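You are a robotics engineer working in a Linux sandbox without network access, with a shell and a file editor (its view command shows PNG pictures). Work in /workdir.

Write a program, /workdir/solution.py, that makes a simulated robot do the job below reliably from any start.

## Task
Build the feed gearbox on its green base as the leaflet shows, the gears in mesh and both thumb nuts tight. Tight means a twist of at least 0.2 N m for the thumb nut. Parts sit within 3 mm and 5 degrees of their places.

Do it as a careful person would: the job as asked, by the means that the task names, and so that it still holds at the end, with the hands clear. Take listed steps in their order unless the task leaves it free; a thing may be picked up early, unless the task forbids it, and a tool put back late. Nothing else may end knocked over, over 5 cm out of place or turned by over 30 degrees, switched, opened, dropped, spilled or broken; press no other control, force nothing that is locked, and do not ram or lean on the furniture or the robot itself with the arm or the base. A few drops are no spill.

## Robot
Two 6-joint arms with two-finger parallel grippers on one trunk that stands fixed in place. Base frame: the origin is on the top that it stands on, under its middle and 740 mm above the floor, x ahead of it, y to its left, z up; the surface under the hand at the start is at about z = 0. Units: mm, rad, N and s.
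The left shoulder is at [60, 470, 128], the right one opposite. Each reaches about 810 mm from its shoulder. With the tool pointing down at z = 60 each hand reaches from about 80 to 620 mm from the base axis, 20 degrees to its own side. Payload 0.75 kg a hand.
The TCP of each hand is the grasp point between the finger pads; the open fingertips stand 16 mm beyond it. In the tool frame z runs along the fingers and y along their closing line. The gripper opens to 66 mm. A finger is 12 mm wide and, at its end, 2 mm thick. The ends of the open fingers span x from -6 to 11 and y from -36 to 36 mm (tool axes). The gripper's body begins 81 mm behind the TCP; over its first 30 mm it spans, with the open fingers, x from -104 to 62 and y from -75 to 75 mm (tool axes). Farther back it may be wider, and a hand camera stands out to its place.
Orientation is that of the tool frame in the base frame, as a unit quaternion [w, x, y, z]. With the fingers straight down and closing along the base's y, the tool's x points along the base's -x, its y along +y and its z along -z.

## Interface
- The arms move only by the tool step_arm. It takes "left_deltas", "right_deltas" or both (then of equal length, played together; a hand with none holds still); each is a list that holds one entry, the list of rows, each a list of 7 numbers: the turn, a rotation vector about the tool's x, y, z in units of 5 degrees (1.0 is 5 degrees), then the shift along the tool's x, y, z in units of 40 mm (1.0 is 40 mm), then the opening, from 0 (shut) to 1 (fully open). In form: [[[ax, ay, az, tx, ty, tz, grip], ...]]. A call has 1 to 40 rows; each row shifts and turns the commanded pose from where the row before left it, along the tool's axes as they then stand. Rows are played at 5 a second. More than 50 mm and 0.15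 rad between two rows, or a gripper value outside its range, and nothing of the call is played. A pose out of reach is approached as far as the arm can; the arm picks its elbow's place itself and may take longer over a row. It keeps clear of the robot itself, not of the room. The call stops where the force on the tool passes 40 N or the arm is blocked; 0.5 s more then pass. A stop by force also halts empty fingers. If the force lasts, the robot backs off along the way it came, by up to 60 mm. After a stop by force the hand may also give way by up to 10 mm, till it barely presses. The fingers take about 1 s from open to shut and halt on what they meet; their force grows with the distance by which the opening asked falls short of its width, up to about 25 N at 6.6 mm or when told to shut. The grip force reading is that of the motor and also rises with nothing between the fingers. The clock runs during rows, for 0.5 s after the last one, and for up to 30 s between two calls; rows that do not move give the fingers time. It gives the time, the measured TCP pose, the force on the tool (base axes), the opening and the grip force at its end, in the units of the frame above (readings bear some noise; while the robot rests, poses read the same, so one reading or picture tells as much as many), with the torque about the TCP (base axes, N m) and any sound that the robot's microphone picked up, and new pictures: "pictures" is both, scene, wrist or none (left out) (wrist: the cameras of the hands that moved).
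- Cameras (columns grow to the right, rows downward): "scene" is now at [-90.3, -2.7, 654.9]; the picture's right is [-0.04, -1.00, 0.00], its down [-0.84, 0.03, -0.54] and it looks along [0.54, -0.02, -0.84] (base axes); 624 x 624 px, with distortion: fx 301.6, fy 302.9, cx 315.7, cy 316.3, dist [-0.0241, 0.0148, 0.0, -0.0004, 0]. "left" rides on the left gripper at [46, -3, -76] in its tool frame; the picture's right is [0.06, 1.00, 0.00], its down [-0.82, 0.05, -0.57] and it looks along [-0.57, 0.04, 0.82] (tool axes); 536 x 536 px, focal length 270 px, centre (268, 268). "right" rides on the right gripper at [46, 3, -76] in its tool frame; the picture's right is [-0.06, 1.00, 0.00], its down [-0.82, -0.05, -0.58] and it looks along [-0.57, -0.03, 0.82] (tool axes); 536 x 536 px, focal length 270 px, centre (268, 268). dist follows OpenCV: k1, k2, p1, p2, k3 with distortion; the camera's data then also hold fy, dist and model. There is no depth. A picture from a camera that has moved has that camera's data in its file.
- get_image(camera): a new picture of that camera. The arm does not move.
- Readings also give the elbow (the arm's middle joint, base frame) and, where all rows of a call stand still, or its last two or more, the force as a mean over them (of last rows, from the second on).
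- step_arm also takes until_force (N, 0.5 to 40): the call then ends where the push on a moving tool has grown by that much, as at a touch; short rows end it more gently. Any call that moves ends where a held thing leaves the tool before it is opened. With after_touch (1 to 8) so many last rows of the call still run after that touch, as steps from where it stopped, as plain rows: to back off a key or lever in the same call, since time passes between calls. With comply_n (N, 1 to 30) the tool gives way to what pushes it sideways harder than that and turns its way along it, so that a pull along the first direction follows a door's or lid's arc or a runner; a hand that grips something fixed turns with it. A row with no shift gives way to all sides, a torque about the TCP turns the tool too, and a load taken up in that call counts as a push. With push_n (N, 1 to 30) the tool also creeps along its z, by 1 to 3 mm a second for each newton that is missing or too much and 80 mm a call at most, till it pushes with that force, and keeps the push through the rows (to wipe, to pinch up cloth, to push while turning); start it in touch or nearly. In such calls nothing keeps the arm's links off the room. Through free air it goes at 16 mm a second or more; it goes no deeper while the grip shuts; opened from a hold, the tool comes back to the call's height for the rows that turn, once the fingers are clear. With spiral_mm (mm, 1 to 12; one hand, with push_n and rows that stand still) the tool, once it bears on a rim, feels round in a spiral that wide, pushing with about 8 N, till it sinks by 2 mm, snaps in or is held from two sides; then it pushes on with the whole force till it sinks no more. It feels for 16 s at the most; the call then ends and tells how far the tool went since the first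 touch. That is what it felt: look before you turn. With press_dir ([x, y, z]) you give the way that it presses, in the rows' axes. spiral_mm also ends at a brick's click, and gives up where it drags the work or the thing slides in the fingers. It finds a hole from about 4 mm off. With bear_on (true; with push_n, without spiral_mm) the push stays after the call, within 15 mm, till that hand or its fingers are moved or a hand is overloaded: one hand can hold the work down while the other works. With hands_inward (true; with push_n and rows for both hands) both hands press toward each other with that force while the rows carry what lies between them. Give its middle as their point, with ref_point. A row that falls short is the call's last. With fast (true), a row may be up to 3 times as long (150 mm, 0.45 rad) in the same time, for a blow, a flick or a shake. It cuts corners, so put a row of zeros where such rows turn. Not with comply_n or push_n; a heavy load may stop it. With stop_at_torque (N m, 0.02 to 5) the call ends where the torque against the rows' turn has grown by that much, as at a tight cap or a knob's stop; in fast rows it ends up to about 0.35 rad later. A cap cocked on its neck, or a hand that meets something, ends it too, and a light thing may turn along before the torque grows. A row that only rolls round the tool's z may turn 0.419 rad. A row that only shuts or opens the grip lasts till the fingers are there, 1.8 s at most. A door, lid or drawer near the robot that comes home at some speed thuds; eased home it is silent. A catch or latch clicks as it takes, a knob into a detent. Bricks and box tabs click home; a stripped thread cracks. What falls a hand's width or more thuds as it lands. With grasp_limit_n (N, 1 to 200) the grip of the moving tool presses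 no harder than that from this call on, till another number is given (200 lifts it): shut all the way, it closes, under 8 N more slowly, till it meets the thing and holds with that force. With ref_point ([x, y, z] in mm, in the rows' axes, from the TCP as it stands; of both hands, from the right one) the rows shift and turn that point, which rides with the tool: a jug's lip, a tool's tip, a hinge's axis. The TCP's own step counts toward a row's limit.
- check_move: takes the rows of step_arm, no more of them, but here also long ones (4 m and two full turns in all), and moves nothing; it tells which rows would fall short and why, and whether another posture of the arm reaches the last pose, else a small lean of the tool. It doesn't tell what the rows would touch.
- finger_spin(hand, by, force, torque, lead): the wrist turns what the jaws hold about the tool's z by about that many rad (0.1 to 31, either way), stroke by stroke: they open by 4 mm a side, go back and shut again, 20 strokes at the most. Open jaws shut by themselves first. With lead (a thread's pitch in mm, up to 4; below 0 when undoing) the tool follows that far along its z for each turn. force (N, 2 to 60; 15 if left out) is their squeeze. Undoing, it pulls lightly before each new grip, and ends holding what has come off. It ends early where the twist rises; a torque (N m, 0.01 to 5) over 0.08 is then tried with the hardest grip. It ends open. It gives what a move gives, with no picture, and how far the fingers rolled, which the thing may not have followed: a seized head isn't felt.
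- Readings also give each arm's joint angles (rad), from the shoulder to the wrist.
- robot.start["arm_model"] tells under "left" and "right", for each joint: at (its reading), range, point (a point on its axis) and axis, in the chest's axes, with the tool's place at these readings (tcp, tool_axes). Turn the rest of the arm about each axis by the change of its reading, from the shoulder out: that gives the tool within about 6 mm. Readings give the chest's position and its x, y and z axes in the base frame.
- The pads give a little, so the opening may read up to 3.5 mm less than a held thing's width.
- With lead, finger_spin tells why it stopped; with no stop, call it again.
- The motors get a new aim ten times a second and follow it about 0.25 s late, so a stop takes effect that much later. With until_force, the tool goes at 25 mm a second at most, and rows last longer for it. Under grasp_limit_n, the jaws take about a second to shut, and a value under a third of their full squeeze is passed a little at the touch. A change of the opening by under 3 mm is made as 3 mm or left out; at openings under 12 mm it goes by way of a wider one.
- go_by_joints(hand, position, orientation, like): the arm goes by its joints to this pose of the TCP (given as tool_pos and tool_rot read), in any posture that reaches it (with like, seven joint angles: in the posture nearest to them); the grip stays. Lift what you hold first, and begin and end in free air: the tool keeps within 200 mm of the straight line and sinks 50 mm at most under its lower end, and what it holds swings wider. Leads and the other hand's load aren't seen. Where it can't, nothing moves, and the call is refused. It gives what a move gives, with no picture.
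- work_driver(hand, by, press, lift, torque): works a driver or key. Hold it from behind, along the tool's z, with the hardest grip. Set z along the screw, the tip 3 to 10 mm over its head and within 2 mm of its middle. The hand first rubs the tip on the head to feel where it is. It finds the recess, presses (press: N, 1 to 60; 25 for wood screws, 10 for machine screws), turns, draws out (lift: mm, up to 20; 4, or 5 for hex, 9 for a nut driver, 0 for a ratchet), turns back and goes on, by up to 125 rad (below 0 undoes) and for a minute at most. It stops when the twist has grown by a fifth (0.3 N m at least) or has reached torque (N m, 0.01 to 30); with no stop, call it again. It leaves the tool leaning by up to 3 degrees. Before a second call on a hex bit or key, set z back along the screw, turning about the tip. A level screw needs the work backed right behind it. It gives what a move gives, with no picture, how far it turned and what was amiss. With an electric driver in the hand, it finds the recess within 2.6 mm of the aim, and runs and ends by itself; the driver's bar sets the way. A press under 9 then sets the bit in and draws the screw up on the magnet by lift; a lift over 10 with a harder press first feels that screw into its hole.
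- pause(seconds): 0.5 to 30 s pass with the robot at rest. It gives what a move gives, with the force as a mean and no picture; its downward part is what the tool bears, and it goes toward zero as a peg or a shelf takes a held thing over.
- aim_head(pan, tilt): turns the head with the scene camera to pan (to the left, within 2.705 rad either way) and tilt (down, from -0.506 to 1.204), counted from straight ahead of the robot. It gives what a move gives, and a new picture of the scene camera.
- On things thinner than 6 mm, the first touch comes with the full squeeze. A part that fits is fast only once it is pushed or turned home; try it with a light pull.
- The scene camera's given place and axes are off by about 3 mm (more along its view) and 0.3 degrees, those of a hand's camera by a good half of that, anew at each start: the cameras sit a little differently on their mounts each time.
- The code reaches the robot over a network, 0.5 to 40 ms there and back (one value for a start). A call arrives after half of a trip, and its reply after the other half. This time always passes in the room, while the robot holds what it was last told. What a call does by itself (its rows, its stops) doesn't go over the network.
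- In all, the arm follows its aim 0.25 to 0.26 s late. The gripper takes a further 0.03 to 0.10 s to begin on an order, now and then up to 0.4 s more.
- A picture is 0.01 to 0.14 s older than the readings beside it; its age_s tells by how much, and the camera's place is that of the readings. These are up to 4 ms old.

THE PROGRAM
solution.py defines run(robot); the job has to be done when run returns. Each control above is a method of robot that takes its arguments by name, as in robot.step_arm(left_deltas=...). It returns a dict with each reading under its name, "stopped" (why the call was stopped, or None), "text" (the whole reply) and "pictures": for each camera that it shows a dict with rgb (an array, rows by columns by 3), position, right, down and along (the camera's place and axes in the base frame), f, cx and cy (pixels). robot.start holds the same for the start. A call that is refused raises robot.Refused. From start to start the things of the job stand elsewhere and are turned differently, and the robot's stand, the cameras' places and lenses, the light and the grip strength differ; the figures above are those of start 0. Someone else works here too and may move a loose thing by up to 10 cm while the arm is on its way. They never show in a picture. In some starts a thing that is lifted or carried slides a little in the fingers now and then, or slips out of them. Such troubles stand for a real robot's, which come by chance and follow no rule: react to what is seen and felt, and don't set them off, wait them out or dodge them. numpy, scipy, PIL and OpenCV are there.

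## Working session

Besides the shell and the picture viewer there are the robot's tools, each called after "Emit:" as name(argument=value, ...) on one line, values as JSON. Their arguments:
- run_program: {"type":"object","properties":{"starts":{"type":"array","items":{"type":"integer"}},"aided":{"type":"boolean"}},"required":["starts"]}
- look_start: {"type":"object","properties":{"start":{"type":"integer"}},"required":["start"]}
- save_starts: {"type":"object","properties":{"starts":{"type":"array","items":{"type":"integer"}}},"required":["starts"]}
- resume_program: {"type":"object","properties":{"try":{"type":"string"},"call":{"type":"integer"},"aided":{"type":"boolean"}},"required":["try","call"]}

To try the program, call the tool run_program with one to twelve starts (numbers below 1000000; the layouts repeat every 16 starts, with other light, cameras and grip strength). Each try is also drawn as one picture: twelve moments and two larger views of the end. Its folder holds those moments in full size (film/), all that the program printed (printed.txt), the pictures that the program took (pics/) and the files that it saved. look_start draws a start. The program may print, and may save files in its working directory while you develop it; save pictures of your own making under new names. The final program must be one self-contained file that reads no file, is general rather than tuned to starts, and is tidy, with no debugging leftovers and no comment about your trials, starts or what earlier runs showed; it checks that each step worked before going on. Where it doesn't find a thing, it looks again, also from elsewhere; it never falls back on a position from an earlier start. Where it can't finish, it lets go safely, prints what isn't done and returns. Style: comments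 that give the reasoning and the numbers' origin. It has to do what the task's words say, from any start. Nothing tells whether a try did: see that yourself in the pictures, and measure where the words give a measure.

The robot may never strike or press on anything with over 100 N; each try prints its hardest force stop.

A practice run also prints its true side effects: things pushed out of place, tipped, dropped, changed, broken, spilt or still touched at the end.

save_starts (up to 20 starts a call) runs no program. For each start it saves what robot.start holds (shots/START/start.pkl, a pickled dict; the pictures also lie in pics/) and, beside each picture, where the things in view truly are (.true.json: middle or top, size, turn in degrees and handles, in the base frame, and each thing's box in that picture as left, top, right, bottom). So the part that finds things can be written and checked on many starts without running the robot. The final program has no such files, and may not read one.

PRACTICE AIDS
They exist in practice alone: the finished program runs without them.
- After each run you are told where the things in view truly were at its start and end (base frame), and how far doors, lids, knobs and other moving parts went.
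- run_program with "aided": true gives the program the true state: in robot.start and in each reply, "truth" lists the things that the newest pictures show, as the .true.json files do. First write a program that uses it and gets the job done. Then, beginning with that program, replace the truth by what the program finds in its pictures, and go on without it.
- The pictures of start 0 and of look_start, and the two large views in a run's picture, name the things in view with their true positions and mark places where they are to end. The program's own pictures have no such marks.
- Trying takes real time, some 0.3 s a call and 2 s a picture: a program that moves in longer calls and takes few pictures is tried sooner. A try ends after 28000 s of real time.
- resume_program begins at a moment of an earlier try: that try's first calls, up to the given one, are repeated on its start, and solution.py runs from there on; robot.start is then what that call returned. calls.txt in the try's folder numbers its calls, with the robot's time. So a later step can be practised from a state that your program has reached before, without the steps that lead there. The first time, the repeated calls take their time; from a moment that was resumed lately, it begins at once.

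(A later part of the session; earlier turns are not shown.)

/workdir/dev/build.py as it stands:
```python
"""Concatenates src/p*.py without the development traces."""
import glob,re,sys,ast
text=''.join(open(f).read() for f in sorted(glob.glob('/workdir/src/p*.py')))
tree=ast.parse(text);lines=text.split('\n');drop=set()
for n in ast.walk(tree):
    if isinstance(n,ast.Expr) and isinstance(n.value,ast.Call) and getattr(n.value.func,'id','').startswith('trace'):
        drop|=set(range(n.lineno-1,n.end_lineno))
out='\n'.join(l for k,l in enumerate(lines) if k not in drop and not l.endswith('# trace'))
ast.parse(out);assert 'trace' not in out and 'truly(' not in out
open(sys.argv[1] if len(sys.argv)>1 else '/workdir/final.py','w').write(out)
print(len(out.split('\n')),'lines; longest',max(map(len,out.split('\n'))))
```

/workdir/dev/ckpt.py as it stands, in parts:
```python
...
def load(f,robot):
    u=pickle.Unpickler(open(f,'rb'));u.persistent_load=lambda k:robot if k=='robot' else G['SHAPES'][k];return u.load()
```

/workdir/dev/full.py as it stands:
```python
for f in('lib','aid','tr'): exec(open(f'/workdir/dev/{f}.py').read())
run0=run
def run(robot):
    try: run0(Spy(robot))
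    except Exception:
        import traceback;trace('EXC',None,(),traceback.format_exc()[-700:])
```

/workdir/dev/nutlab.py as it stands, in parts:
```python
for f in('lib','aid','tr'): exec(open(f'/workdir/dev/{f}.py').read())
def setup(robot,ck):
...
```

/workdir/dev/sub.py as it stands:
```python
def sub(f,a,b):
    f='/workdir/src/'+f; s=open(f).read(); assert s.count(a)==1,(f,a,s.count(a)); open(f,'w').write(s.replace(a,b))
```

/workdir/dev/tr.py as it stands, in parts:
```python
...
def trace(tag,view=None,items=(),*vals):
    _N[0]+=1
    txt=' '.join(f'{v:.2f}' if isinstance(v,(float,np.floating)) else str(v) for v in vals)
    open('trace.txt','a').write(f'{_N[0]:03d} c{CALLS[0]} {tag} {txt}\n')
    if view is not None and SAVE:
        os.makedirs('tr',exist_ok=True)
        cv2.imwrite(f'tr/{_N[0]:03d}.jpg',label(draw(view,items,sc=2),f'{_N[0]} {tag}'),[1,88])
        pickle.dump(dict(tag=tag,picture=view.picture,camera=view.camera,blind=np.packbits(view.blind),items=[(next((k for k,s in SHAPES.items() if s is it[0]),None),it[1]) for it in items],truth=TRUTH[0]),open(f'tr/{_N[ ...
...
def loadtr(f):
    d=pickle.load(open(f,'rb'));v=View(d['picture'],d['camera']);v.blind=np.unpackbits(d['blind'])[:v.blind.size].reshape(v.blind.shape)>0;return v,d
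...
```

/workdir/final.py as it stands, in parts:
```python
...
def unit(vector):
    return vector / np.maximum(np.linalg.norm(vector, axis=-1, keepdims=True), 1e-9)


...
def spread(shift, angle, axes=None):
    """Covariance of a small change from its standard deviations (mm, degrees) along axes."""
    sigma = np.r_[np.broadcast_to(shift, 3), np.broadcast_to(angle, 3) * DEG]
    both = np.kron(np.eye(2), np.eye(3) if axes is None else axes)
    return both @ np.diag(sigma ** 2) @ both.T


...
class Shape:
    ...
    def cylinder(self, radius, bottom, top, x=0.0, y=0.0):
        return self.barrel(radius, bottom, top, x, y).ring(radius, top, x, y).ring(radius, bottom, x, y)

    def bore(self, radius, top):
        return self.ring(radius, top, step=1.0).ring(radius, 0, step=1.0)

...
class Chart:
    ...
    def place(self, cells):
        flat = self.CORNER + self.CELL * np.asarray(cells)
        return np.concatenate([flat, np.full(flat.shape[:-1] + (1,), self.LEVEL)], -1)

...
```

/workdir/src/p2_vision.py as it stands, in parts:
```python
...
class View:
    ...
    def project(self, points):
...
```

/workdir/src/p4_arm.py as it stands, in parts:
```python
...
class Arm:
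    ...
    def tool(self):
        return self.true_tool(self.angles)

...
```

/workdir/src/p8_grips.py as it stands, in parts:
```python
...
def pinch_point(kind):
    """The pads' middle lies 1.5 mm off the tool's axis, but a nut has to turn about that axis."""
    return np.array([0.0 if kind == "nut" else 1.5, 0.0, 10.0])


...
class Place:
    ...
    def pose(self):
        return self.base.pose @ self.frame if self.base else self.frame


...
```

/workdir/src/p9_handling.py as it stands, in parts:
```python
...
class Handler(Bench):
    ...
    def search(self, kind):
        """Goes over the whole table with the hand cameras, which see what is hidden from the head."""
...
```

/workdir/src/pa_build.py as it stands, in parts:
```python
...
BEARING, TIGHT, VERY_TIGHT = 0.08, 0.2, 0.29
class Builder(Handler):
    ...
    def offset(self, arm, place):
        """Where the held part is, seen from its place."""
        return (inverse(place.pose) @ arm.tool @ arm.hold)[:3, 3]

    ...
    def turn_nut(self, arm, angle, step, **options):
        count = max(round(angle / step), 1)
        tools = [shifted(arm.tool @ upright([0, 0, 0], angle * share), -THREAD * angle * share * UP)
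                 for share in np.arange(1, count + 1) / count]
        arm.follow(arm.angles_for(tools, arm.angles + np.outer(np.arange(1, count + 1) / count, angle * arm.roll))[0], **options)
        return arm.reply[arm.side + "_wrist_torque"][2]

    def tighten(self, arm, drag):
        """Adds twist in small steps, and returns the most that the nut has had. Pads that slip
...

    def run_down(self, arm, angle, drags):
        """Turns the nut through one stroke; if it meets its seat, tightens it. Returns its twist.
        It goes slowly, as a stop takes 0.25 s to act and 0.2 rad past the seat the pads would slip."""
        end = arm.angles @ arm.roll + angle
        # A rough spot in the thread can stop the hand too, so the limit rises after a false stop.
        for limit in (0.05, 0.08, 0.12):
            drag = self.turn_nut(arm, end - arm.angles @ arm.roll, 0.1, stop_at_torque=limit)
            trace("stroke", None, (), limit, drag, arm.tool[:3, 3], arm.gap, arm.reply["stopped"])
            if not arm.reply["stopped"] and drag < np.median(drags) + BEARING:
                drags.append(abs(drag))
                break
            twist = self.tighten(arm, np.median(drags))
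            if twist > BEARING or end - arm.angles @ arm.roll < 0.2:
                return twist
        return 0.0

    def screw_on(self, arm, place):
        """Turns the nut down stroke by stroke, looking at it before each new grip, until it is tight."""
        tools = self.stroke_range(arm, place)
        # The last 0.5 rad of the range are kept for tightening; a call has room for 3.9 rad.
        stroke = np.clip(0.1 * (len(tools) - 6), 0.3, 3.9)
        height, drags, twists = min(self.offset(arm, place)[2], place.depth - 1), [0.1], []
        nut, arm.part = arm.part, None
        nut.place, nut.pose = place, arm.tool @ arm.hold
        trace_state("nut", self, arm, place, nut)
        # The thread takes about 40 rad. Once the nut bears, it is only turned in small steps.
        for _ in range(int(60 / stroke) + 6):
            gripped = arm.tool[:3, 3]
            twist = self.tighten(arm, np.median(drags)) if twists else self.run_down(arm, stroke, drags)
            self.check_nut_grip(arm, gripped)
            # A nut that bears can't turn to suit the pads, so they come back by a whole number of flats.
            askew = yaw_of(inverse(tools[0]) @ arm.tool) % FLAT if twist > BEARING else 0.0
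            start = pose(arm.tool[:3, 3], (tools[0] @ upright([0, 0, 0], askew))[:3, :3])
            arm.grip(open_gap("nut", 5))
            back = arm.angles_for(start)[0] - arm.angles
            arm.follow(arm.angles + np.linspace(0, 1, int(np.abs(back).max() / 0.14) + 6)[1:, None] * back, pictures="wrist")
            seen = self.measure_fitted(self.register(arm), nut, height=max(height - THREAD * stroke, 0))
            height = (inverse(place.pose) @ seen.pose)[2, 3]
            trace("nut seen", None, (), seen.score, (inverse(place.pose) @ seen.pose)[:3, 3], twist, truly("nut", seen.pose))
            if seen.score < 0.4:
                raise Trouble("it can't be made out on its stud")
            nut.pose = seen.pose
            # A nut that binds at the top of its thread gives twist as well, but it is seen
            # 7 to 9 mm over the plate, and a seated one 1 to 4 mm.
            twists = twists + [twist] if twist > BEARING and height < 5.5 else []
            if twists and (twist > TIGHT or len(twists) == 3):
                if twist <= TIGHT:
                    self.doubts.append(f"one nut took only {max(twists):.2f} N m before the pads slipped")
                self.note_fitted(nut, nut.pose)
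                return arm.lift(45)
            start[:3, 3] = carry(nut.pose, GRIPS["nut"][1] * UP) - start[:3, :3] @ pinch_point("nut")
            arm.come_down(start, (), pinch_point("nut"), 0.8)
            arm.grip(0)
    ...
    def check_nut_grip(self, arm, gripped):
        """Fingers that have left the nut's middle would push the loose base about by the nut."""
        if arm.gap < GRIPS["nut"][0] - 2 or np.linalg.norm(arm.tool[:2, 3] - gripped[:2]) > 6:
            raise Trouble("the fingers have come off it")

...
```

Emit:
resume_program(try="029_start62", call=372, aided=true)

```text
start 62: the program ran to its end; ended at 1506 s after 199 calls; force stops 0; side effects: none; picture: runs/040_start62/film.png
truly, at the start (base frame, mm): gear shaft middle [202.0, 223.0, 38.0], turned -94.0 degrees; flanged bush middle [138.0, 226.0, 30.0], turned -94.0 degrees; gear shaft middle [198.0, 167.0, 38.0], turned -94.0 degrees; flanged bush middle [134.0, 171.0, 30.0], turned -94.0 degrees; gear shaft middle [195.0, 111.0, 38.0], turned -94.0 degrees; flanged bush middle [131.0, 115.0, 30.0], turned -94.0 degrees; small pinion middle [473.0, -302.0, 13.0], turned -167.0 degrees; double gear middle [315.0, -353.0, 23.0], turned 49.0 degrees; spacer collar middle [375.0, -266.0, 7.0], turned -129.0 degrees; output gear middle [10.0, -169.0, 6.0], turned -125.0 degrees; bearing plate middle [352.0, -63.0, 25.0], turned -112.0 degrees; thumb nut middle [193.0, -474.0, 9.0], turned 73.0 degrees; thumb nut middle [387.0, -326.0, 9.0], turned 178.0 degrees; plate rest middle [352.0, -63.0, 10.0], turned -112.0 degrees; gearbox base middle [230.0, -100.0, 35.0], turned -90.0 degrees; shaft board middle [166.0, 169.0, 10.0], turned -94.0 degrees
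truly, at the end (base frame, mm): flanged bush middle [236.0, -137.0, 59.0], turned 49.0 degrees; flanged bush middle [231.0, -57.0, 59.0], turned 155.0 degrees; flanged bush middle [234.0, -97.0, 59.0], turned -116.0 degrees; small pinion middle [231.0, -57.0, 35.0], turned -57.0 degrees; double gear middle [234.0, -97.0, 35.0], turned 93.0 degrees; output gear middle [236.0, -137.0, 42.0], turned -155.0 degrees; bearing plate middle [234.0, -97.0, 54.0], turned -86.0 degrees; thumb nut middle [240.0, -188.0, 68.0], turned 91.0 degrees; thumb nut middle [228.0, -5.0, 68.0], turned -4.0 degrees; gear board middle [260.0, -350.0, 5.0], turned -90.0 degrees; shaft board middle [166.0, 171.0, 10.0], turned -93.0 degrees; gearbox base middle [234.0, -97.0, 35.0], turned -86.0 degrees
Trouble with the nut: it slipped out of the fingers.
Trouble with the nut: it slipped out of the fingers.
Trouble with the nut: the fingers have come off it.
```

```bash
cd /workdir && sed 's/  */ /g' runs/040_start62/trace.txt | grep -av "register\|ways\|stroke 0.05 0\|nut seen\|hold nut" | cut -c1-130 | sed -n '8,60p'
```

```text
011 c390 survey [('nut', [126, -199])]
012 c391 examine nut nut 0.81 108 [ 126.09 -201.22 0.63] 1.27 T[0, 3, 0] tilt 0
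013 c392 examine nut nut 0.80 110 [ 125.91 -201.54 0.85] 1.18 T[0, 4, 0] tilt 0
014 c395 closed 26.40 [ 0.14 -0.82 0.33]
016 c398 DROP nut [ 203.58 -186.47 116.12]
017 c400 TROUBLE it slipped out of the fingers
018 c404 suspects [[125, -201, 0], [136, -174, 0], [204, -186, 22]]
020 c405 released 0.19 108 [ 0.36 0.55 -0.3 ] T[-35, 11, 38] tilt 27
022 c408 hunt nut [ 125.83 -201.7 9.34] 0.76 110 [ 136.05 -182.32 7.9 ] 1.02 T[60, -1, 96] tilt 27
024 c408 hunt nut [ 136.63 -174.49 8.5 ] 0.77 109 [ 136.01 -182.41 8.3 ] 1.09 T[60, -1, 96] tilt 27
026 c409 hunt nut [ 204.17 -186.04 30.5 ] 0.73 86 [ 227.17 -203.05 35.81] 88.97 T[-31, 20, 68] tilt 27
027 c411 survey [('nut', [136, -182])]
029 c412 examine nut nut 0.66 161 [ 136.16 -181.86 16.99] 179.61 T[60, -1, 96] tilt 27
031 c413 examine nut nut 0.65 160 [ 135.8 -182.11 17.13] 179.62 T[60, -1, 95] tilt 27
032 c417 closed 27.10 [ 0.11 0.58 -0.76]
035 c422 laid 179.32 180.00 -0.68 [-40. 50.] [-40. 50.] [ 450. -350. 0.] 5.76 [ 0.75 -0.34 -0.21] T[1, -2, 0] tilt 180
036 c424 caged 0.63 179.75 T[-1, -2, -1] tilt 180
037 c428 closed 27.10 [ 1.27 0.25 -0.54]
039 c432 laid 149.40 90.00 50.00 [-40. 50.] [-40. 50.] [ 450. -350. 0.] 5.76 [-0.04 -1.5 0.41] T[5, -3, 2] tilt 100
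040 c434 caged 0.64 90.38 T[-1, -2, 1] tilt 90
041 c439 closed 26.50 [-0.16 -0.04 -0.72]
042 c440 SHORT right [258. 258. 258.] [0.13 0.55 1.45 0.31 1.5 0.54] [0.14 0.59 1.42 0.31 1.53 0.54] [ 461. -354. 49.] clock: 1122
043 c440 TROUBLE it slipped out of the fingers
044 c444 suspects [[447, -343, 13], [462, -349, 0]]
046 c446 hunt nut [ 454.83 -347.44 13.38] 0.53 193 [ 452.06 -350.49 13.41] 89.81 T[0, -2, 1] tilt 90
048 c446 hunt nut [ 462.32 -349.97 8.5 ] 0.53 193 [ 452.08 -350.49 13.43] 89.81 T[0, -2, 1] tilt 90
049 c448 survey [('nut', [444, -346])]
051 c449 examine nut nut 0.57 193 [ 444.75 -346.73 13.38] 90.14 T[0, -1, 1] tilt 90
053 c450 examine nut nut 0.58 192 [ 444.45 -346.53 13.68] 90.03 T[0, -1, 0] tilt 90
054 c453 closed 27.10 [-0.6 -0.88 -0.5 ]
057 c458 laid 90.42 90.00 0.42 [-40. 50.] [-40. 50.] [ 450. -350. 0.] 5.76 [ 0.21 -1.16 -0.09] T[0, -1, 1] tilt 89
058 c460 caged 0.67 90.53 T[-1, -2, 1] tilt 90
059 c465 closed 26.40 [-0.36 -0.55 0.41]
061 c469 laid 60.31 0.00 50.00 [-40. 50.] [-40. 50.] [ 450. -350. 0.] 5.76 [ 0.21 -1.73 1.59] T[2, -2, 2] tilt 10
062 c474 survey [('nut', [450, -348])]
064 c475 examine nut nut 0.77 108 [ 449.59 -347.03 1.01] 0.89 T[2, -2, -1] tilt 0
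066 c476 examine nut nut 0.72 110 [ 449.19 -346.99 1.13] 0.77 T[2, -2, -1] tilt 0
067 c479 closed 27.10 [ 0.43 -0.41 -0.67]
073 c487 above [-0.01 0.45 12.03] 0.13 [ 3.1 5. -0.4]
074 c488 sink 3 r1.0 [0.4 0.79 7.86] 0.49 [-0.2 -1.4 11.9]
077 c488 nut on [-0.08 1.75 8.08] 0.71 [-0.2 -1.4 11.9]
105 c540 stroke 0.05 -0.21 [ 226.88 -194.61 83.08] 26.40 stopped in row 32 (right hand): the torque grew by the amount asked; the 
106 c541 twist 0.07 [ 226.49 -194.72 83.08] 26.20
107 c542 twist 0.05 [ 225.72 -194.55 83.09] 25.80
108 c543 twist -0.01 [ 225.32 -194.45 83.1 ] 25.40
109 c544 stroke 0.08 -0.12 [ 217.06 -195.13 82.98] 5.50 stopped in row 3 (right hand): the torque grew by the amount asked; the co
110 c545 twist -0.02 [ 217.43 -197.41 83.21] 0.00
111 c546 stroke 0.12 0.05 [ 215.88 -194.55 82.96] 0.00 None
112 c546 TROUBLE the fingers have come off it
114 c551 released 0.65 107 [-0.2 0.85 0.45] T[-1, 1, 0] tilt 0
115 c551 AGAIN 
116 c558 closed 27.10 [-0.69 -0.64 -0.1 ]
117 c559 stroke 0.05 -0.27 [ 241.1 -189.18 81.57] 26.40 stopped in row 3 (right hand): the torque grew by the amount asked; the co
```

```bash
cd /workdir; sed 's/  */ /g' runs/040_start62/trace.txt | awk '$1>=77' | grep -av "register" | cut -c1-110; python3 - <<'EOF'
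import pickle
f=open('/workdir/runs/040_start62/short.pkl','rb')
s,c,q,t=pickle.load(f);print([l for l in t.split('\n') if 'stopped' in l or 'reach' in l])
EOF
```

```text
077 c488 nut on [-0.08 1.75 8.08] 0.71 [-0.2 -1.4 11.9]
078 c489 stroke 0.05 0.09 [ 229.89 -192.59 89.98] 26.30 None
080 c491 nut seen 0.68 [-0.33 1.23 7.58] 0.00 T[-1, 1, -1] tilt 0
081 c495 stroke 0.05 0.07 [ 229.91 -192.57 87.02] 27.10 None
083 c497 nut seen 0.72 [-0.22 1.46 6.82] 0.00 T[-1, 1, -2] tilt 0
084 c500 stroke 0.05 0.13 [ 228.14 -191.76 89.81] 26.40 None
086 c502 nut seen 0.74 [-0.08 1.54 5.97] 0.00 T[-1, 1, -1] tilt 0
087 c506 stroke 0.05 0.10 [ 228.43 -191.8 86.34] 26.40 None
089 c508 nut seen 0.64 [-0.34 1.48 5.38] 0.00 T[-1, 1, -1] tilt 0
090 c512 stroke 0.05 0.10 [ 229.42 -192.18 86.21] 27.10 None
092 c514 nut seen 0.68 [-0.25 1.43 4.51] 0.00 T[-1, 1, -1] tilt 0
093 c517 stroke 0.05 0.09 [ 229.53 -192.4 85.5 ] 26.40 None
095 c519 nut seen 0.66 [-0.28 1.33 3.92] 0.00 T[-1, 1, -1] tilt 0
096 c521 stroke 0.05 0.08 [ 229.39 -192.25 85.2 ] 27.00 None
098 c523 nut seen 0.67 [-0.26 1.5 3.24] 0.00 T[-1, 1, -1] tilt 0
099 c527 stroke 0.05 0.10 [ 228.95 -192.22 84.58] 26.50 None
101 c529 nut seen 0.67 [-0.27 1.73 2.46] 0.00 T[-1, 1, -1] tilt 0
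102 c532 stroke 0.05 0.08 [ 229.72 -192.5 84. ] 26.80 None
104 c534 nut seen 0.67 [-0.45 1.48 1.72] 0.00 T[-1, 1, -1] tilt 0
105 c540 stroke 0.05 -0.21 [ 226.88 -194.61 83.08] 26.40 stopped in row 32 (right hand): the torque grew by th
106 c541 twist 0.07 [ 226.49 -194.72 83.08] 26.20
107 c542 twist 0.05 [ 225.72 -194.55 83.09] 25.80
108 c543 twist -0.01 [ 225.32 -194.45 83.1 ] 25.40
109 c544 stroke 0.08 -0.12 [ 217.06 -195.13 82.98] 5.50 stopped in row 3 (right hand): the torque grew by the 
110 c545 twist -0.02 [ 217.43 -197.41 83.21] 0.00
111 c546 stroke 0.12 0.05 [ 215.88 -194.55 82.96] 0.00 None
112 c546 TROUBLE the fingers have come off it
114 c551 released 0.65 107 [-0.2 0.85 0.45] T[-1, 1, 0] tilt 0
115 c551 AGAIN 
116 c558 closed 27.10 [-0.69 -0.64 -0.1 ]
117 c559 stroke 0.05 -0.27 [ 241.1 -189.18 81.57] 26.40 stopped in row 3 (right hand): the torque grew by the 
118 c560 twist 0.19 [ 241.1 -189.18 81.57] 26.30
119 c561 twist 0.24 [ 241.21 -189.19 81.58] 26.40
120 c562 twist 0.31 [ 241.2 -189.18 81.69] 26.40
121 c563 twist 0.16 [ 241.63 -189.2 81.68] 26.50
122 c564 twist 0.26 [ 241.82 -189.29 81.77] 26.60
123 c565 twist 0.21 [ 242.31 -189.38 81.76] 26.60
124 c566 twist 0.23 [ 242.5 -189.27 81.87] 26.60
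125 c567 twist -0.01 [ 243.32 -189.78 82.07] 26.40
127 c569 nut seen 0.66 [-0.21 1.56 1.81] 0.27 T[-1, 2, -1] tilt 0
128 c570 DONE 
['stopped in row 3 (right hand): the held thing left the tool; the commanded pose is now the measured one']
```

```bash
cd /workdir && cat > /tmp/g8.py <<'EOF'
for f in('lib','aid','tr'): exec(open(f'/workdir/dev/{f}.py').read())
import re
for run in sorted(glob.glob('runs/029_*')+glob.glob('runs/025_*')+glob.glob('runs/040_*')):
    L=open(run+'/trace.txt',errors='ignore').read().split('\n');out=[]
    for k,l in enumerate(L):
        if 'nut seen' in l and k and 'register' in L[k-1]:
            m=re.search(r'\[([^\]]*)\] (\S+)',l);off=np.array(m[1].split(),float)
            if m[2] in('0.00','False') or float(m[2].replace('True','1'))<0.15: continue
            d=pickle.load(open(f'{run}/tr/{int(L[k-1].split()[0]):03d}.pkl','rb'))
            B=d['items'][0][1];C=d['camera'];w=B[:3,:3]@off
            x=unit(-C[:3,2]*[1,1,0]);y=np.cross(UP,x)
            pl=[p for n,p in d['items'] if n=='plate'][0]
            out.append(f'x{w@x:5.1f} y{w@y:5.1f} h{off[2]:4.1f} (plate x{(pl-B)[:3,3]@x:4.1f})')
    print(run[5:],' | '.join(out[:3]))
EOF
python3 /tmp/g8.py; python3 - <<'EOF'
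import pickle
T=pickle.load(open('/workdir/dev/truth.pkl','rb'))
print([t for t in T[0] if t['name']=='thumb nut'][:1])
EOF
```

```text
025_start50 
025_start51 
029_start56 x  1.1 y -0.1 h 1.4 (plate x 0.4) | x  1.0 y  0.2 h 1.1 (plate x 0.3)
029_start57 x  0.9 y  0.0 h 1.3 (plate x-0.6) | x  1.1 y -0.0 h 1.4 (plate x-0.8) | x  0.7 y  0.2 h 1.0 (plate x 0.6)
029_start58 x  1.1 y -0.1 h 1.3 (plate x 0.3) | x  1.0 y -0.0 h 1.2 (plate x 0.2) | x  0.9 y  0.0 h 1.2 (plate x 0.1)
029_start59 x  1.1 y  0.1 h 1.2 (plate x-0.1) | x  1.7 y -0.1 h 2.2 (plate x 1.4)
029_start60 x  0.6 y -0.1 h 1.0 (plate x-0.1) | x  1.9 y  0.1 h 2.9 (plate x 1.1)
029_start61 x  1.2 y -0.0 h 2.1 (plate x-0.1) | x  1.0 y  0.3 h 1.1 (plate x 0.7) | x  1.3 y  0.1 h 1.5 (plate x 0.6)
029_start62 x  0.6 y -0.2 h 1.3 (plate x-0.5) | x  0.6 y -0.2 h 1.3 (plate x-0.4) | x  0.7 y -0.3 h 1.4 (plate x-0.3)
029_start63 x  0.7 y -0.1 h 1.1 (plate x-0.0) | x  1.1 y -0.0 h 1.3 (plate x 0.2)
029_start64 x  0.6 y  0.1 h 1.4 (plate x-0.0) | x  0.8 y -0.0 h 1.5 (plate x-0.4)
029_start65 x  1.0 y -0.1 h 1.4 (plate x 0.1) | x  1.6 y -0.2 h 2.0 (plate x 0.8)
040_start62 x  1.6 y  0.2 h 1.8 (plate x-0.2)
[{'name': 'thumb nut', 'centre': [381.0, -123.0, 9.0], 'size': [27.0, 27.0, 17.0], 'yaw': 14.0, 'tilt': 0, 'foot_top_z': [0.0, 17.0], 'box': [349, 291, 360, 302]}]
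```

```bash
cd /workdir && cat > /tmp/g9.py <<'EOF'
for f in('lib','aid','tr'): exec(open(f'/workdir/dev/{f}.py').read())
import re
R={r:[] for r in(13.35,13.5,13.6)};S={r:[] for r in R}
for run in sorted(glob.glob('runs/029_*')+glob.glob('runs/040_*')):
    L=open(run+'/trace.txt',errors='ignore').read().split('\n');n=0
    for k,l in enumerate(L):
        if 'nut seen' in l and k and 'register' in L[k-1]:
            m=re.search(r'\[([^\]]*)\] (\S+)',l);off=np.array(m[1].split(),float)
            if float(m[2])<0.15 or n>1: continue
            n+=1
            v,d=loadtr(f'{run}/tr/{int(L[k-1].split()[0]):03d}.pkl');B=d['items'][0][1];C=d['camera']
            P=min((B@pose([s*POST_PITCH,0,PLATE_TOP]) for s in(1,-1)),key=lambda P:np.linalg.norm(v.project(P[:3,3]+12*UP)-[268,300]))
            x=unit(-C[:3,2]*[1,1,0]);y=np.cross(UP,x)
            for r in R:
                s=v.fit(Shape().cylinder(r,5.5,17).cylinder(8,0,5.5).bore(4.25,17),P,spread([.7,.7,1],.5),[(SHAPES[n_],p) for n_,p in d['items'] if n_],reaches=(5,3,2,1.5,1.5))
                w=(s.pose-P)[:3,3];R[r].append([w@x,w@y,w[2],s.score])
for r in R: print(r,len(R[r]),np.mean(R[r],0).round(2),np.std(R[r],0).round(2))
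EOF
python3 /tmp/g9.py
```

```text
13.35 21 [ 0.93 -0.    1.28  0.65] [0.34 0.13 0.4  0.05]
13.5 21 [ 0.61 -0.02  0.61  0.66] [0.33 0.12 0.37 0.05]
13.6 21 [ 0.39 -0.03  0.18  0.66] [0.34 0.12 0.38 0.05]
```

```bash
cd /workdir && sed -i 's/13\.35/13.55/g' src/p3_parts.py && cat > /tmp/ed.py <<'EOF'
exec(open('/workdir/dev/sub.py').read())
s=open('/workdir/src/pa_build.py').read()
a=s.index("    def run_down(self");b=s.index("    def screw_on(self")
open('/workdir/src/pa_build.py','w').write(s[:a]+s[b:])
sub('pa_build.py','''        height, drags, twists = min(self.offset(arm, place)[2], place.depth - 1), [0.1], []
''','''        height, drags, twists, limit = min(self.offset(arm, place)[2], place.depth - 1), [0.1], [], 0.05
''')
sub('pa_build.py','''            gripped = arm.tool[:3, 3]
            twist = self.tighten(arm, np.median(drags)) if twists else self.run_down(arm, stroke, drags)
            self.check_nut_grip(arm, gripped)
''','''            gripped, bears = arm.tool[:3, 3], bool(twists)
            if not bears:
                # Slowly, as a stop takes 0.25 s to act, and 0.2 rad past the seat the pads would slip.
                drag = self.turn_nut(arm, stroke, 0.1, stop_at_torque=limit)
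                trace("stroke", None, (), limit, drag, arm.tool[:3, 3] - gripped, arm.gap, bool(arm.reply["stopped"]))
                bears = arm.reply["stopped"] or drag > np.median(drags) + BEARING
                drags += [] if bears else [abs(drag)]
            self.check_nut_grip(arm, gripped)
            twist = self.tighten(arm, np.median(drags)) if bears else 0.0
            if bears and twist < BEARING:
                limit = min(limit + 0.03, 0.11)     # it was only a rough spot in the thread
''')
sub('pa_build.py','''            # 7 to 9 mm over the plate, and a seated one 1 to 4 mm.
            twists = twists + [twist] if twist > BEARING and height < 5.5 else []''','''            # about 7 mm over the plate, and a seated one at most 2 mm.
            twists = twists + [twist] if twist > BEARING and height < 4 else []''')
sub('p8_grips.py','''    """The pads' middle lies 1.5 mm off the tool's axis, but a nut has to turn about that axis."""
    return np.array([0.0 if kind == "nut" else 1.5, 0.0, 10.0])''','''    """The pads' middle lies 1.5 mm or more off the tool's axis, but a nut has to turn about that axis."""
    return np.array([0.5 if kind == "nut" else 1.5, 0.0, 10.0])''')
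EOF
python3 /tmp/ed.py; python3 dev/build.py; sed -n '/def screw_on/,/def check_nut_grip/p' src/pa_build.py | head -30; cp dev/full.py solution.py
```

```text
2315 lines; longest 140
    def screw_on(self, arm, place):
        """Turns the nut down stroke by stroke, looking at it before each new grip, until it is tight."""
        tools = self.stroke_range(arm, place)
        # The last 0.5 rad of the range are kept for tightening; a call has room for 3.9 rad.
        stroke = np.clip(0.1 * (len(tools) - 6), 0.3, 3.9)
        height, drags, twists, limit = min(self.offset(arm, place)[2], place.depth - 1), [0.1], [], 0.05
        nut, arm.part = arm.part, None
        nut.place, nut.pose = place, arm.tool @ arm.hold
        trace_state("nut", self, arm, place, nut)
        # The thread takes about 40 rad. Once the nut bears, it is only turned in small steps.
        for _ in range(int(60 / stroke) + 6):
            gripped, bears = arm.tool[:3, 3], bool(twists)
            if not bears:
                # Slowly, as a stop takes 0.25 s to act, and 0.2 rad past the seat the pads would slip.
                drag = self.turn_nut(arm, stroke, 0.1, stop_at_torque=limit)
                trace("stroke", None, (), limit, drag, arm.tool[:3, 3] - gripped, arm.gap, bool(arm.reply["stopped"]))
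                bears = arm.reply["stopped"] or drag > np.median(drags) + BEARING
                drags += [] if bears else [abs(drag)]
            self.check_nut_grip(arm, gripped)
            twist = self.tighten(arm, np.median(drags)) if bears else 0.0
            if bears and twist < BEARING:
                limit = min(limit + 0.03, 0.11)     # it was only a rough spot in the thread
            # A nut that bears can't turn to suit the pads, so they come back by a whole number of flats.
            askew = yaw_of(inverse(tools[0]) @ arm.tool) % FLAT if twist > BEARING else 0.0
            start = pose(arm.tool[:3, 3], (tools[0] @ upright([0, 0, 0], askew))[:3, :3])
            arm.grip(open_gap("nut", 5))
            back = arm.angles_for(start)[0] - arm.angles
            arm.follow(arm.angles + np.linspace(0, 1, int(np.abs(back).max() / 0.14) + 6)[1:, None] * back, pictures="wrist")
            seen = self.measure_fitted(self.register(arm), nut, height=max(height - THREAD * stroke, 0))
            height = (inverse(place.pose) @ seen.pose)[2, 3]
```

Emit:
run_program(starts=[61,66,67,68,69,70,71,78], aided=true)

```text
start 61: the program ran to its end; ended at 1238 s after 434 calls; force stops 0; side effects: none; picture: runs/041_start61/film.png
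truly, at the start (base frame, mm): gear shaft middle [304.0, 386.0, 38.0], turned -89.0 degrees; flanged bush middle [240.0, 385.0, 30.0], turned -89.0 degrees; gear shaft middle [305.0, 330.0, 38.0], turned -89.0 degrees; flanged bush middle [241.0, 329.0, 30.0], turned -89.0 degrees; gear shaft middle [306.0, 274.0, 38.0], turned -89.0 degrees; flanged bush middle [242.0, 273.0, 30.0], turned -89.0 degrees; small pinion middle [401.0, -69.0, 13.0], turned -35.0 degrees; double gear middle [406.0, -211.0, 13.0], turned -22.0 degrees; spacer collar middle [25.0, -230.0, 7.0], turned 92.0 degrees; output gear middle [120.0, -113.0, 6.0], turned -58.0 degrees; bearing plate middle [379.0, 109.0, 25.0], turned -79.0 degrees; thumb nut middle [266.0, -237.0, 19.0], turned -62.0 degrees; thumb nut middle [137.0, -317.0, 9.0], turned 114.0 degrees; gear board middle [270.0, -133.0, 5.0], turned -92.0 degrees; plate rest middle [379.0, 109.0, 10.0], turned -79.0 degrees; gearbox base middle [230.0, 100.0, 35.0], turned -90.0 degrees
truly, at the end (base frame, mm): gear shaft middle [230.0, 60.0, 40.0], turned -135.0 degrees; flanged bush middle [230.0, 60.0, 59.0], turned -135.0 degrees; gear shaft middle [230.0, 140.0, 40.0], turned -127.0 degrees; flanged bush middle [230.0, 140.0, 59.0], turned -105.0 degrees; gear shaft middle [230.0, 100.0, 40.0], turned -120.0 degrees; flanged bush middle [230.0, 100.0, 59.0], turned -106.0 degrees; small pinion middle [230.0, 140.0, 35.0], turned -54.0 degrees; double gear middle [230.0, 100.0, 35.0], turned 13.0 degrees; output gear middle [230.0, 60.0, 42.0], turned -47.0 degrees; bearing plate middle [230.0, 100.0, 54.0], turned -90.0 degrees; thumb nut middle [230.0, 192.0, 68.0], turned -20.0 degrees; thumb nut middle [230.0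, 8.0, 68.0], turned -126.0 degrees; shaft board middle [273.0, 330.0, 10.0], turned -89.0 degrees; gear board middle [270.0, -133.0, 5.0], turned -92.0 degrees; gearbox base middle [230.0, 100.0, 35.0], turned -90.0 degrees; plate rest middle [379.0, 109.0, 10.0], turned -79.0 degrees
The gearbox is built, with both nuts tight.

start 66: the program ran to its end; ended at 1206 s after 394 calls; force stops 0; side effects: none; picture: runs/041_start66/film.png
truly, at the start (base frame, mm): gear shaft middle [354.0, 368.0, 38.0], turned -125.0 degrees; flanged bush middle [302.0, 405.0, 30.0], turned -125.0 degrees; gear shaft middle [322.0, 323.0, 38.0], turned -125.0 degrees; flanged bush middle [270.0, 359.0, 30.0], turned -125.0 degrees; gear shaft middle [289.0, 277.0, 38.0], turned -125.0 degrees; flanged bush middle [237.0, 314.0, 30.0], turned -125.0 degrees; small pinion middle [161.0, -291.0, 13.0], turned 157.0 degrees; double gear middle [219.0, -125.0, 23.0], turned 91.0 degrees; spacer collar middle [401.0, -142.0, 7.0], turned -88.0 degrees; output gear middle [274.0, -350.0, 6.0], turned -134.0 degrees; bearing plate middle [344.0, 99.0, 25.0], turned -109.0 degrees; thumb nut middle [293.0, -158.0, 19.0], turned 174.0 degrees; thumb nut middle [93.0, 25.0, 9.0], turned 27.0 degrees; gear board middle [281.0, -154.0, 5.0], turned -94.0 degrees; plate rest middle [344.0, 99.0, 10.0], turned -109.0 degrees; leaflet middle [574.0, -27.0, 133.0], turned -104.0 degrees
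truly, at the end (base frame, mm): gear shaft middle [230.0, 59.0, 40.0], turned -168.0 degrees; flanged bush middle [230.0, 59.0, 59.0], turned 179.0 degrees; gear shaft middle [230.0, 140.0, 40.0], turned -151.0 degrees; flanged bush middle [230.0, 140.0, 59.0], turned -150.0 degrees; gear shaft middle [230.0, 100.0, 40.0], turned -150.0 degrees; flanged bush middle [230.0, 100.0, 59.0], turned -135.0 degrees; small pinion middle [230.0, 140.0, 35.0], turned 39.0 degrees; double gear middle [230.0, 100.0, 35.0], turned 90.0 degrees; output gear middle [230.0, 59.0, 42.0], turned -90.0 degrees; bearing plate middle [230.0, 100.0, 54.0], turned -90.0 degrees; thumb nut middle [230.0, 8.0, 68.0], turned -36.0 degrees; thumb nut middle [230.0, 192.0, 68.0], turned 83.0 degrees; shaft board middle [295.0, 341.0, 10.0], turned -125.0 degrees; gear board middle [281.0, -154.0, 5.0], turned -94.0 degrees; gearbox base middle [230.0, 100.0, 35.0], turned -90.0 degrees; plate rest middle [344.0, 99.0, 10.0], turned -109.0 degrees
The gearbox is built, with both nuts tight.

start 67: the program ran to its end; ended at 764 s after 329 calls; force stops 7, the hardest at 51 N; side effects: none; picture: runs/041_start67/film.png
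truly, at the start (base frame, mm): gear shaft middle [267.0, 330.0, 38.0], turned -59.0 degrees; flanged bush middle [212.0, 297.0, 30.0], turned -59.0 degrees; gear shaft middle [296.0, 282.0, 38.0], turned -59.0 degrees; flanged bush middle [241.0, 249.0, 30.0], turned -59.0 degrees; gear shaft middle [325.0, 234.0, 38.0], turned -59.0 degrees; flanged bush middle [270.0, 201.0, 30.0], turned -59.0 degrees; small pinion middle [140.0, -341.0, 13.0], turned 128.0 degrees; double gear middle [409.0, -342.0, 13.0], turned 121.0 degrees; spacer collar middle [288.0, -288.0, 17.0], turned -6.0 degrees; output gear middle [111.0, -239.0, 6.0], turned 67.0 degrees; bearing plate middle [336.0, -12.0, 25.0], turned -83.0 degrees; thumb nut middle [322.0, -151.0, 19.0], turned 85.0 degrees; thumb nut middle [420.0, -101.0, 9.0], turned -92.0 degrees; gear board middle [256.0, -250.0, 5.0], turned -91.0 degrees; plate rest middle [336.0, -12.0, 10.0], turned -83.0 degrees; shaft board middle [269.0, 266.0, 10.0], turned -59.0 degrees
truly, at the end (base frame, mm): gear shaft middle [230.0, -41.0, 40.0], turned -90.0 degrees; flanged bush middle [212.0, 297.0, 30.0], turned -59.0 degrees; gear shaft middle [230.0, 40.0, 40.0], turned -91.0 degrees; flanged bush middle [241.0, 249.0, 30.0], turned -59.0 degrees; gear shaft middle [230.0, 0.0, 40.0], turned -91.0 degrees; flanged bush middle [270.0, 201.0, 30.0], turned -59.0 degrees; small pinion middle [230.0, 40.0, 35.0], turned -117.0 degrees; double gear middle [230.0, 0.0, 35.0], turned -173.0 degrees; output gear middle [230.0, -41.0, 42.0], turned 23.0 degrees; bearing plate middle [336.0, -12.0, 25.0], turned -83.0 degrees; thumb nut middle [323.0, -151.0, 19.0], turned 85.0 degrees; thumb nut middle [420.0, -101.0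, 9.0], turned -92.0 degrees; shaft board middle [268.0, 266.0, 10.0], turned -59.0 degrees; gear board middle [257.0, -250.0, 5.0], turned -91.0 degrees
Trouble with the pinion: the fingers closed to 29.9 mm, which is not the pinion's width.
Trouble with the pinion: the fingers closed to 22.0 mm, which is not the pinion's width.
Trouble with the pinion: the fingers closed to 27.9 mm, which is not the pinion's width.
Trouble with the pinion: the fingers closed to 30.1 mm, which is not the pinion's width.
Trouble with the pinion: the fingers closed to 31.0 mm, which is not the pinion's width.
Trouble with the output gear: the right arm was stopped in row 2 (right hand): the force on the tool passed its limit at 51 N (the readings are from after the stop); the commanded pose is now the measured one.
Trouble with the output gear: the right arm was stopped in row 2 (right hand): the force on the tool passed its limit at 43 N (the readings are from after the stop); the commanded pose is now the measured one.
Trouble with the output gear: the right arm was stopped in row 1 (right hand): the force on the tool passed its limit at 42 N (the readings are from after the stop); the commanded pose is now the measured one.
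Trouble with the output gear: the right arm was stopped in row 2 (right hand): the force on the tool passed its limit at 46 N (the readings are from after the stop); the commanded pose is now the measured one.
Trouble with the output gear: the right arm was stopped in row 2 (right hand): the force on the tool passed its limit at 44 N (the readings are from after the stop); the commanded pose is now the measured one.
Trouble with the output gear: the right arm was stopped in row 2 (right hand): the force on the tool passed its limit at 41 N (the readings are from after the stop); the commanded pose is now the measured one.
Trouble with the output gear: the right arm was stopped in row 2 (right hand): the force on the tool passed its limit at 41 N (the readings are from after the stop); the commanded pose is now the measured one.
The job is not finished, as the output gear could not be fitted. Not fitted: output gear, plate, bush, bush, bush, nut, nut.

start 68: the program ran to its end; ended at 1148 s after 398 calls; force stops 0; side effects: none; picture: runs/041_start68/film.png
truly, at the start (base frame, mm): gear shaft middle [320.0, 406.0, 38.0], turned -70.0 degrees; flanged bush middle [260.0, 384.0, 30.0], turned -70.0 degrees; gear shaft middle [339.0, 353.0, 38.0], turned -70.0 degrees; flanged bush middle [279.0, 331.0, 30.0], turned -70.0 degrees; gear shaft middle [358.0, 300.0, 38.0], turned -70.0 degrees; flanged bush middle [298.0, 279.0, 30.0], turned -70.0 degrees; small pinion middle [193.0, -246.0, 23.0], turned -95.0 degrees; double gear middle [407.0, -164.0, 13.0], turned 145.0 degrees; spacer collar middle [94.0, -102.0, 7.0], turned 20.0 degrees; output gear middle [393.0, -307.0, 6.0], turned -23.0 degrees; bearing plate middle [383.0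, 56.0, 25.0], turned -95.0 degrees; thumb nut middle [274.0, -234.0, 19.0], turned 122.0 degrees; thumb nut middle [186.0, -169.0, 19.0], turned -155.0 degrees; gear board middle [260.0, -150.0, 5.0], turned -90.0 degrees; plate rest middle [383.0, 56.0, 10.0], turned -95.0 degrees; gearbox base middle [230.0, 100.0, 35.0], turned -90.0 degrees
truly, at the end (base frame, mm): gear shaft middle [230.0, 59.0, 40.0], turned -120.0 degrees; flanged bush middle [230.0, 59.0, 59.0], turned -104.0 degrees; gear shaft middle [230.0, 140.0, 40.0], turned -105.0 degrees; flanged bush middle [230.0, 140.0, 59.0], turned -105.0 degrees; gear shaft middle [230.0, 100.0, 40.0], turned -105.0 degrees; flanged bush middle [230.0, 99.0, 59.0], turned -90.0 degrees; small pinion middle [230.0, 140.0, 35.0], turned 175.0 degrees; double gear middle [230.0, 99.0, 35.0], turned 168.0 degrees; output gear middle [230.0, 59.0, 42.0], turned 21.0 degrees; bearing plate middle [230.0, 99.0, 54.0], turned -90.0 degrees; thumb nut middle [230.0, 8.0, 68.0], turned -80.0 degrees; thumb nut middle [230.0, 192.0, 68.0], turned -134.0 degrees; shaft board middle [308.0, 343.0, 10.0], turned -70.0 degrees; gear board middle [260.0, -150.0, 5.0], turned -90.0 degrees; leaflet middle [560.0, 185.0, 133.0], turned -96.0 degrees; gearbox base middle [230.0, 100.0, 35.0], turned -90.0 degrees
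The gearbox is built, with both nuts tight.

start 69: the program ran to its end; ended at 1266 s after 466 calls; force stops 0; side effects: none; picture: runs/041_start69/film.png
truly, at the start (base frame, mm): gear shaft middle [288.0, 329.0, 38.0], turned -84.0 degrees; flanged bush middle [224.0, 323.0, 30.0], turned -84.0 degrees; gear shaft middle [293.0, 274.0, 38.0], turned -84.0 degrees; flanged bush middle [229.0, 268.0, 30.0], turned -84.0 degrees; gear shaft middle [298.0, 218.0, 38.0], turned -84.0 degrees; flanged bush middle [235.0, 212.0, 30.0], turned -84.0 degrees; small pinion middle [374.0, 204.0, 13.0], turned -109.0 degrees; double gear middle [72.0, -327.0, 13.0], turned -11.0 degrees; spacer collar middle [330.0, -269.0, 17.0], turned 139.0 degrees; output gear middle [75.0, -113.0, 6.0], turned 44.0 degrees; bearing plate middle [377.0, -6.0, 25.0], turned -90.0 degrees; thumb nut middle [448.0, -114.0, 9.0], turned -129.0 degrees; thumb nut middle [418.0, -292.0, 9.0], turned 136.0 degrees; plate rest middle [377.0, -6.0, 10.0], turned -90.0 degrees; gearbox base middle [230.0, 0.0, 35.0], turned -90.0 degrees; shaft board middle [261.0, 271.0, 10.0], turned -84.0 degrees
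truly, at the end (base frame, mm): gear shaft middle [230.0, -40.0, 40.0], turned -137.0 degrees; flanged bush middle [230.0, -41.0, 59.0], turned -30.0 degrees; gear shaft middle [230.0, 40.0, 40.0], turned -104.0 degrees; flanged bush middle [230.0, 40.0, 59.0], turned -104.0 degrees; gear shaft middle [230.0, 0.0, 40.0], turned -120.0 degrees; flanged bush middle [230.0, 0.0, 59.0], turned -105.0 degrees; small pinion middle [230.0, 40.0, 35.0], turned -125.0 degrees; double gear middle [230.0, 0.0, 35.0], turned 39.0 degrees; output gear middle [230.0, -40.0, 42.0], turned 76.0 degrees; bearing plate middle [230.0, 0.0, 54.0], turned -90.0 degrees; thumb nut middle [230.0, 92.0, 68.0], turned -126.0 degrees; thumb nut middle [230.0, -92.0, 68.0], turned -58.0 degrees; shaft board middle [261.0, 272.0, 10.0], turned -84.0 degrees; gear board middle [260.0, -250.0, 5.0], turned -90.0 degrees
The gearbox is built, with both nuts tight.

start 70: the program ran to its end; ended at 1174 s after 408 calls; force stops 0; side effects: none; picture: runs/041_start70/film.png
truly, at the start (base frame, mm): gear shaft middle [327.0, 213.0, 38.0], turned -92.0 degrees; flanged bush middle [263.0, 216.0, 30.0], turned -92.0 degrees; gear shaft middle [325.0, 157.0, 38.0], turned -92.0 degrees; flanged bush middle [261.0, 160.0, 30.0], turned -92.0 degrees; gear shaft middle [323.0, 101.0, 38.0], turned -92.0 degrees; flanged bush middle [259.0, 104.0, 30.0], turned -92.0 degrees; small pinion middle [263.0, -276.0, 23.0], turned 99.0 degrees; double gear middle [166.0, -271.0, 19.0], turned -19.0 degrees; spacer collar middle [211.0, -352.0, 17.0], turned 2.0 degrees; output gear middle [239.0, -440.0, 16.0], turned -126.0 degrees; bearing plate middle [343.0, -77.0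, 25.0], turned -80.0 degrees; thumb nut middle [365.0, -302.0, 9.0], turned 32.0 degrees; thumb nut middle [414.0, -484.0, 9.0], turned -98.0 degrees; gear board middle [260.0, -350.0, 5.0], turned -90.0 degrees; leaflet middle [513.0, -155.0, 133.0], turned -91.0 degrees; shaft board middle [293.0, 159.0, 10.0], turned -92.0 degrees
truly, at the end (base frame, mm): gear shaft middle [230.0, -140.0, 40.0], turned -121.0 degrees; flanged bush middle [230.0, -140.0, 59.0], turned 29.0 degrees; gear shaft middle [230.0, -59.0, 40.0], turned -121.0 degrees; flanged bush middle [230.0, -60.0, 59.0], turned 15.0 degrees; gear shaft middle [230.0, -100.0, 40.0], turned -111.0 degrees; flanged bush middle [230.0, -100.0, 59.0], turned 120.0 degrees; small pinion middle [230.0, -60.0, 35.0], turned 167.0 degrees; double gear middle [230.0, -100.0, 35.0], turned 61.0 degrees; output gear middle [230.0, -140.0, 42.0], turned -75.0 degrees; bearing plate middle [230.0, -100.0, 54.0], turned -90.0 degrees; thumb nut middle [230.0, -8.0, 68.0], turned 133.0 degrees; thumb nut middle [230.0, -192.0, 68.0], turned 93.0 degrees; gear board middle [260.0, -350.0, 5.0], turned -90.0 degrees; shaft board middle [293.0, 159.0, 10.0], turned -92.0 degrees; leaflet middle [513.0, -155.0, 133.0], turned -91.0 degrees; gearbox base middle [230.0, -100.0, 35.0], turned -90.0 degrees
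The gearbox is built, with both nuts tight.

start 71: the program ran to its end; ended at 1215 s after 429 calls; force stops 0; side effects: none; picture: runs/041_start71/film.png
truly, at the start (base frame, mm): gear shaft middle [215.0, 268.0, 38.0], turned -115.0 degrees; flanged bush middle [157.0, 295.0, 30.0], turned -115.0 degrees; gear shaft middle [192.0, 217.0, 38.0], turned -115.0 degrees; flanged bush middle [134.0, 245.0, 30.0], turned -115.0 degrees; gear shaft middle [168.0, 167.0, 38.0], turned -115.0 degrees; flanged bush middle [110.0, 194.0, 30.0], turned -115.0 degrees; small pinion middle [423.0, -116.0, 13.0], turned -101.0 degrees; double gear middle [209.0, -323.0, 23.0], turned -138.0 degrees; spacer collar middle [230.0, -240.0, 17.0], turned 82.0 degrees; output gear middle [388.0, -293.0, 6.0], turned -1.0 degrees; bearing plate middle [346.0, 8.0, 25.0], turned -100.0 degrees; thumb nut middle [379.0, -204.0, 9.0], turned -6.0 degrees; thumb nut middle [370.0, -353.0, 9.0], turned -105.0 degrees; plate rest middle [346.0, 8.0, 10.0], turned -100.0 degrees; gearbox base middle [230.0, 0.0, 35.0], turned -90.0 degrees; gear board middle [260.0, -250.0, 5.0], turned -90.0 degrees
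truly, at the end (base frame, mm): gear shaft middle [230.0, -40.0, 40.0], turned -136.0 degrees; flanged bush middle [230.0, -40.0, 59.0], turned -135.0 degrees; gear shaft middle [230.0, 40.0, 40.0], turned -119.0 degrees; flanged bush middle [230.0, 41.0, 59.0], turned -135.0 degrees; gear shaft middle [230.0, 0.0, 40.0], turned -120.0 degrees; flanged bush middle [230.0, 0.0, 59.0], turned -105.0 degrees; small pinion middle [230.0, 40.0, 35.0], turned -96.0 degrees; double gear middle [230.0, 0.0, 35.0], turned -115.0 degrees; output gear middle [230.0, -40.0, 42.0], turned 35.0 degrees; bearing plate middle [230.0, 0.0, 54.0], turned -90.0 degrees; thumb nut middle [230.0, 92.0, 68.0], turned 117.0 degrees; thumb nut middle [230.0, -92.0, 68.0], turned 71.0 degrees; gear board middle [260.0, -250.0, 5.0], turned -90.0 degrees; shaft board middle [161.0, 232.0, 10.0], turned -115.0 degrees
The gearbox is built, with both nuts tight.

start 78: the program ran to its end; ended at 1324 s after 436 calls; force stops 0; side effects: none; picture: runs/041_start78/film.png
truly, at the start (base frame, mm): gear shaft middle [202.0, 223.0, 38.0], turned -94.0 degrees; flanged bush middle [138.0, 226.0, 30.0], turned -94.0 degrees; gear shaft middle [198.0, 167.0, 38.0], turned -94.0 degrees; flanged bush middle [134.0, 171.0, 30.0], turned -94.0 degrees; gear shaft middle [195.0, 111.0, 38.0], turned -94.0 degrees; flanged bush middle [131.0, 115.0, 30.0], turned -94.0 degrees; small pinion middle [473.0, -302.0, 13.0], turned -167.0 degrees; double gear middle [315.0, -353.0, 23.0], turned 49.0 degrees; spacer collar middle [375.0, -266.0, 7.0], turned -129.0 degrees; output gear middle [10.0, -169.0, 6.0], turned -125.0 degrees; bearing plate middle [352.0, -63.0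, 25.0], turned -112.0 degrees; thumb nut middle [193.0, -474.0, 9.0], turned 73.0 degrees; thumb nut middle [387.0, -326.0, 9.0], turned 178.0 degrees; plate rest middle [352.0, -63.0, 10.0], turned -112.0 degrees; gearbox base middle [230.0, -100.0, 35.0], turned -90.0 degrees; shaft board middle [166.0, 169.0, 10.0], turned -94.0 degrees
truly, at the end (base frame, mm): gear shaft middle [230.0, -140.0, 40.0], turned -30.0 degrees; flanged bush middle [230.0, -140.0, 59.0], turned 45.0 degrees; gear shaft middle [230.0, -60.0, 40.0], turned -104.0 degrees; flanged bush middle [230.0, -60.0, 59.0], turned 31.0 degrees; gear shaft middle [230.0, -100.0, 40.0], turned -106.0 degrees; flanged bush middle [230.0, -100.0, 59.0], turned -121.0 degrees; small pinion middle [230.0, -60.0, 35.0], turned -92.0 degrees; double gear middle [230.0, -100.0, 35.0], turned 90.0 degrees; output gear middle [230.0, -141.0, 42.0], turned 131.0 degrees; bearing plate middle [230.0, -100.0, 54.0], turned -90.0 degrees; thumb nut middle [230.0, -192.0, 68.0], turned -108.0 degrees; thumb nut middle [230.0, -8.0, 68.0], turned -32.0 degrees; gear board middle [260.0, -350.0, 5.0], turned -90.0 degrees; shaft board middle [166.0, 169.0, 10.0], turned -93.0 degrees; gearbox base middle [230.0, -100.0, 35.0], turned -90.0 degrees
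The gearbox is built, with both nuts tight.
```

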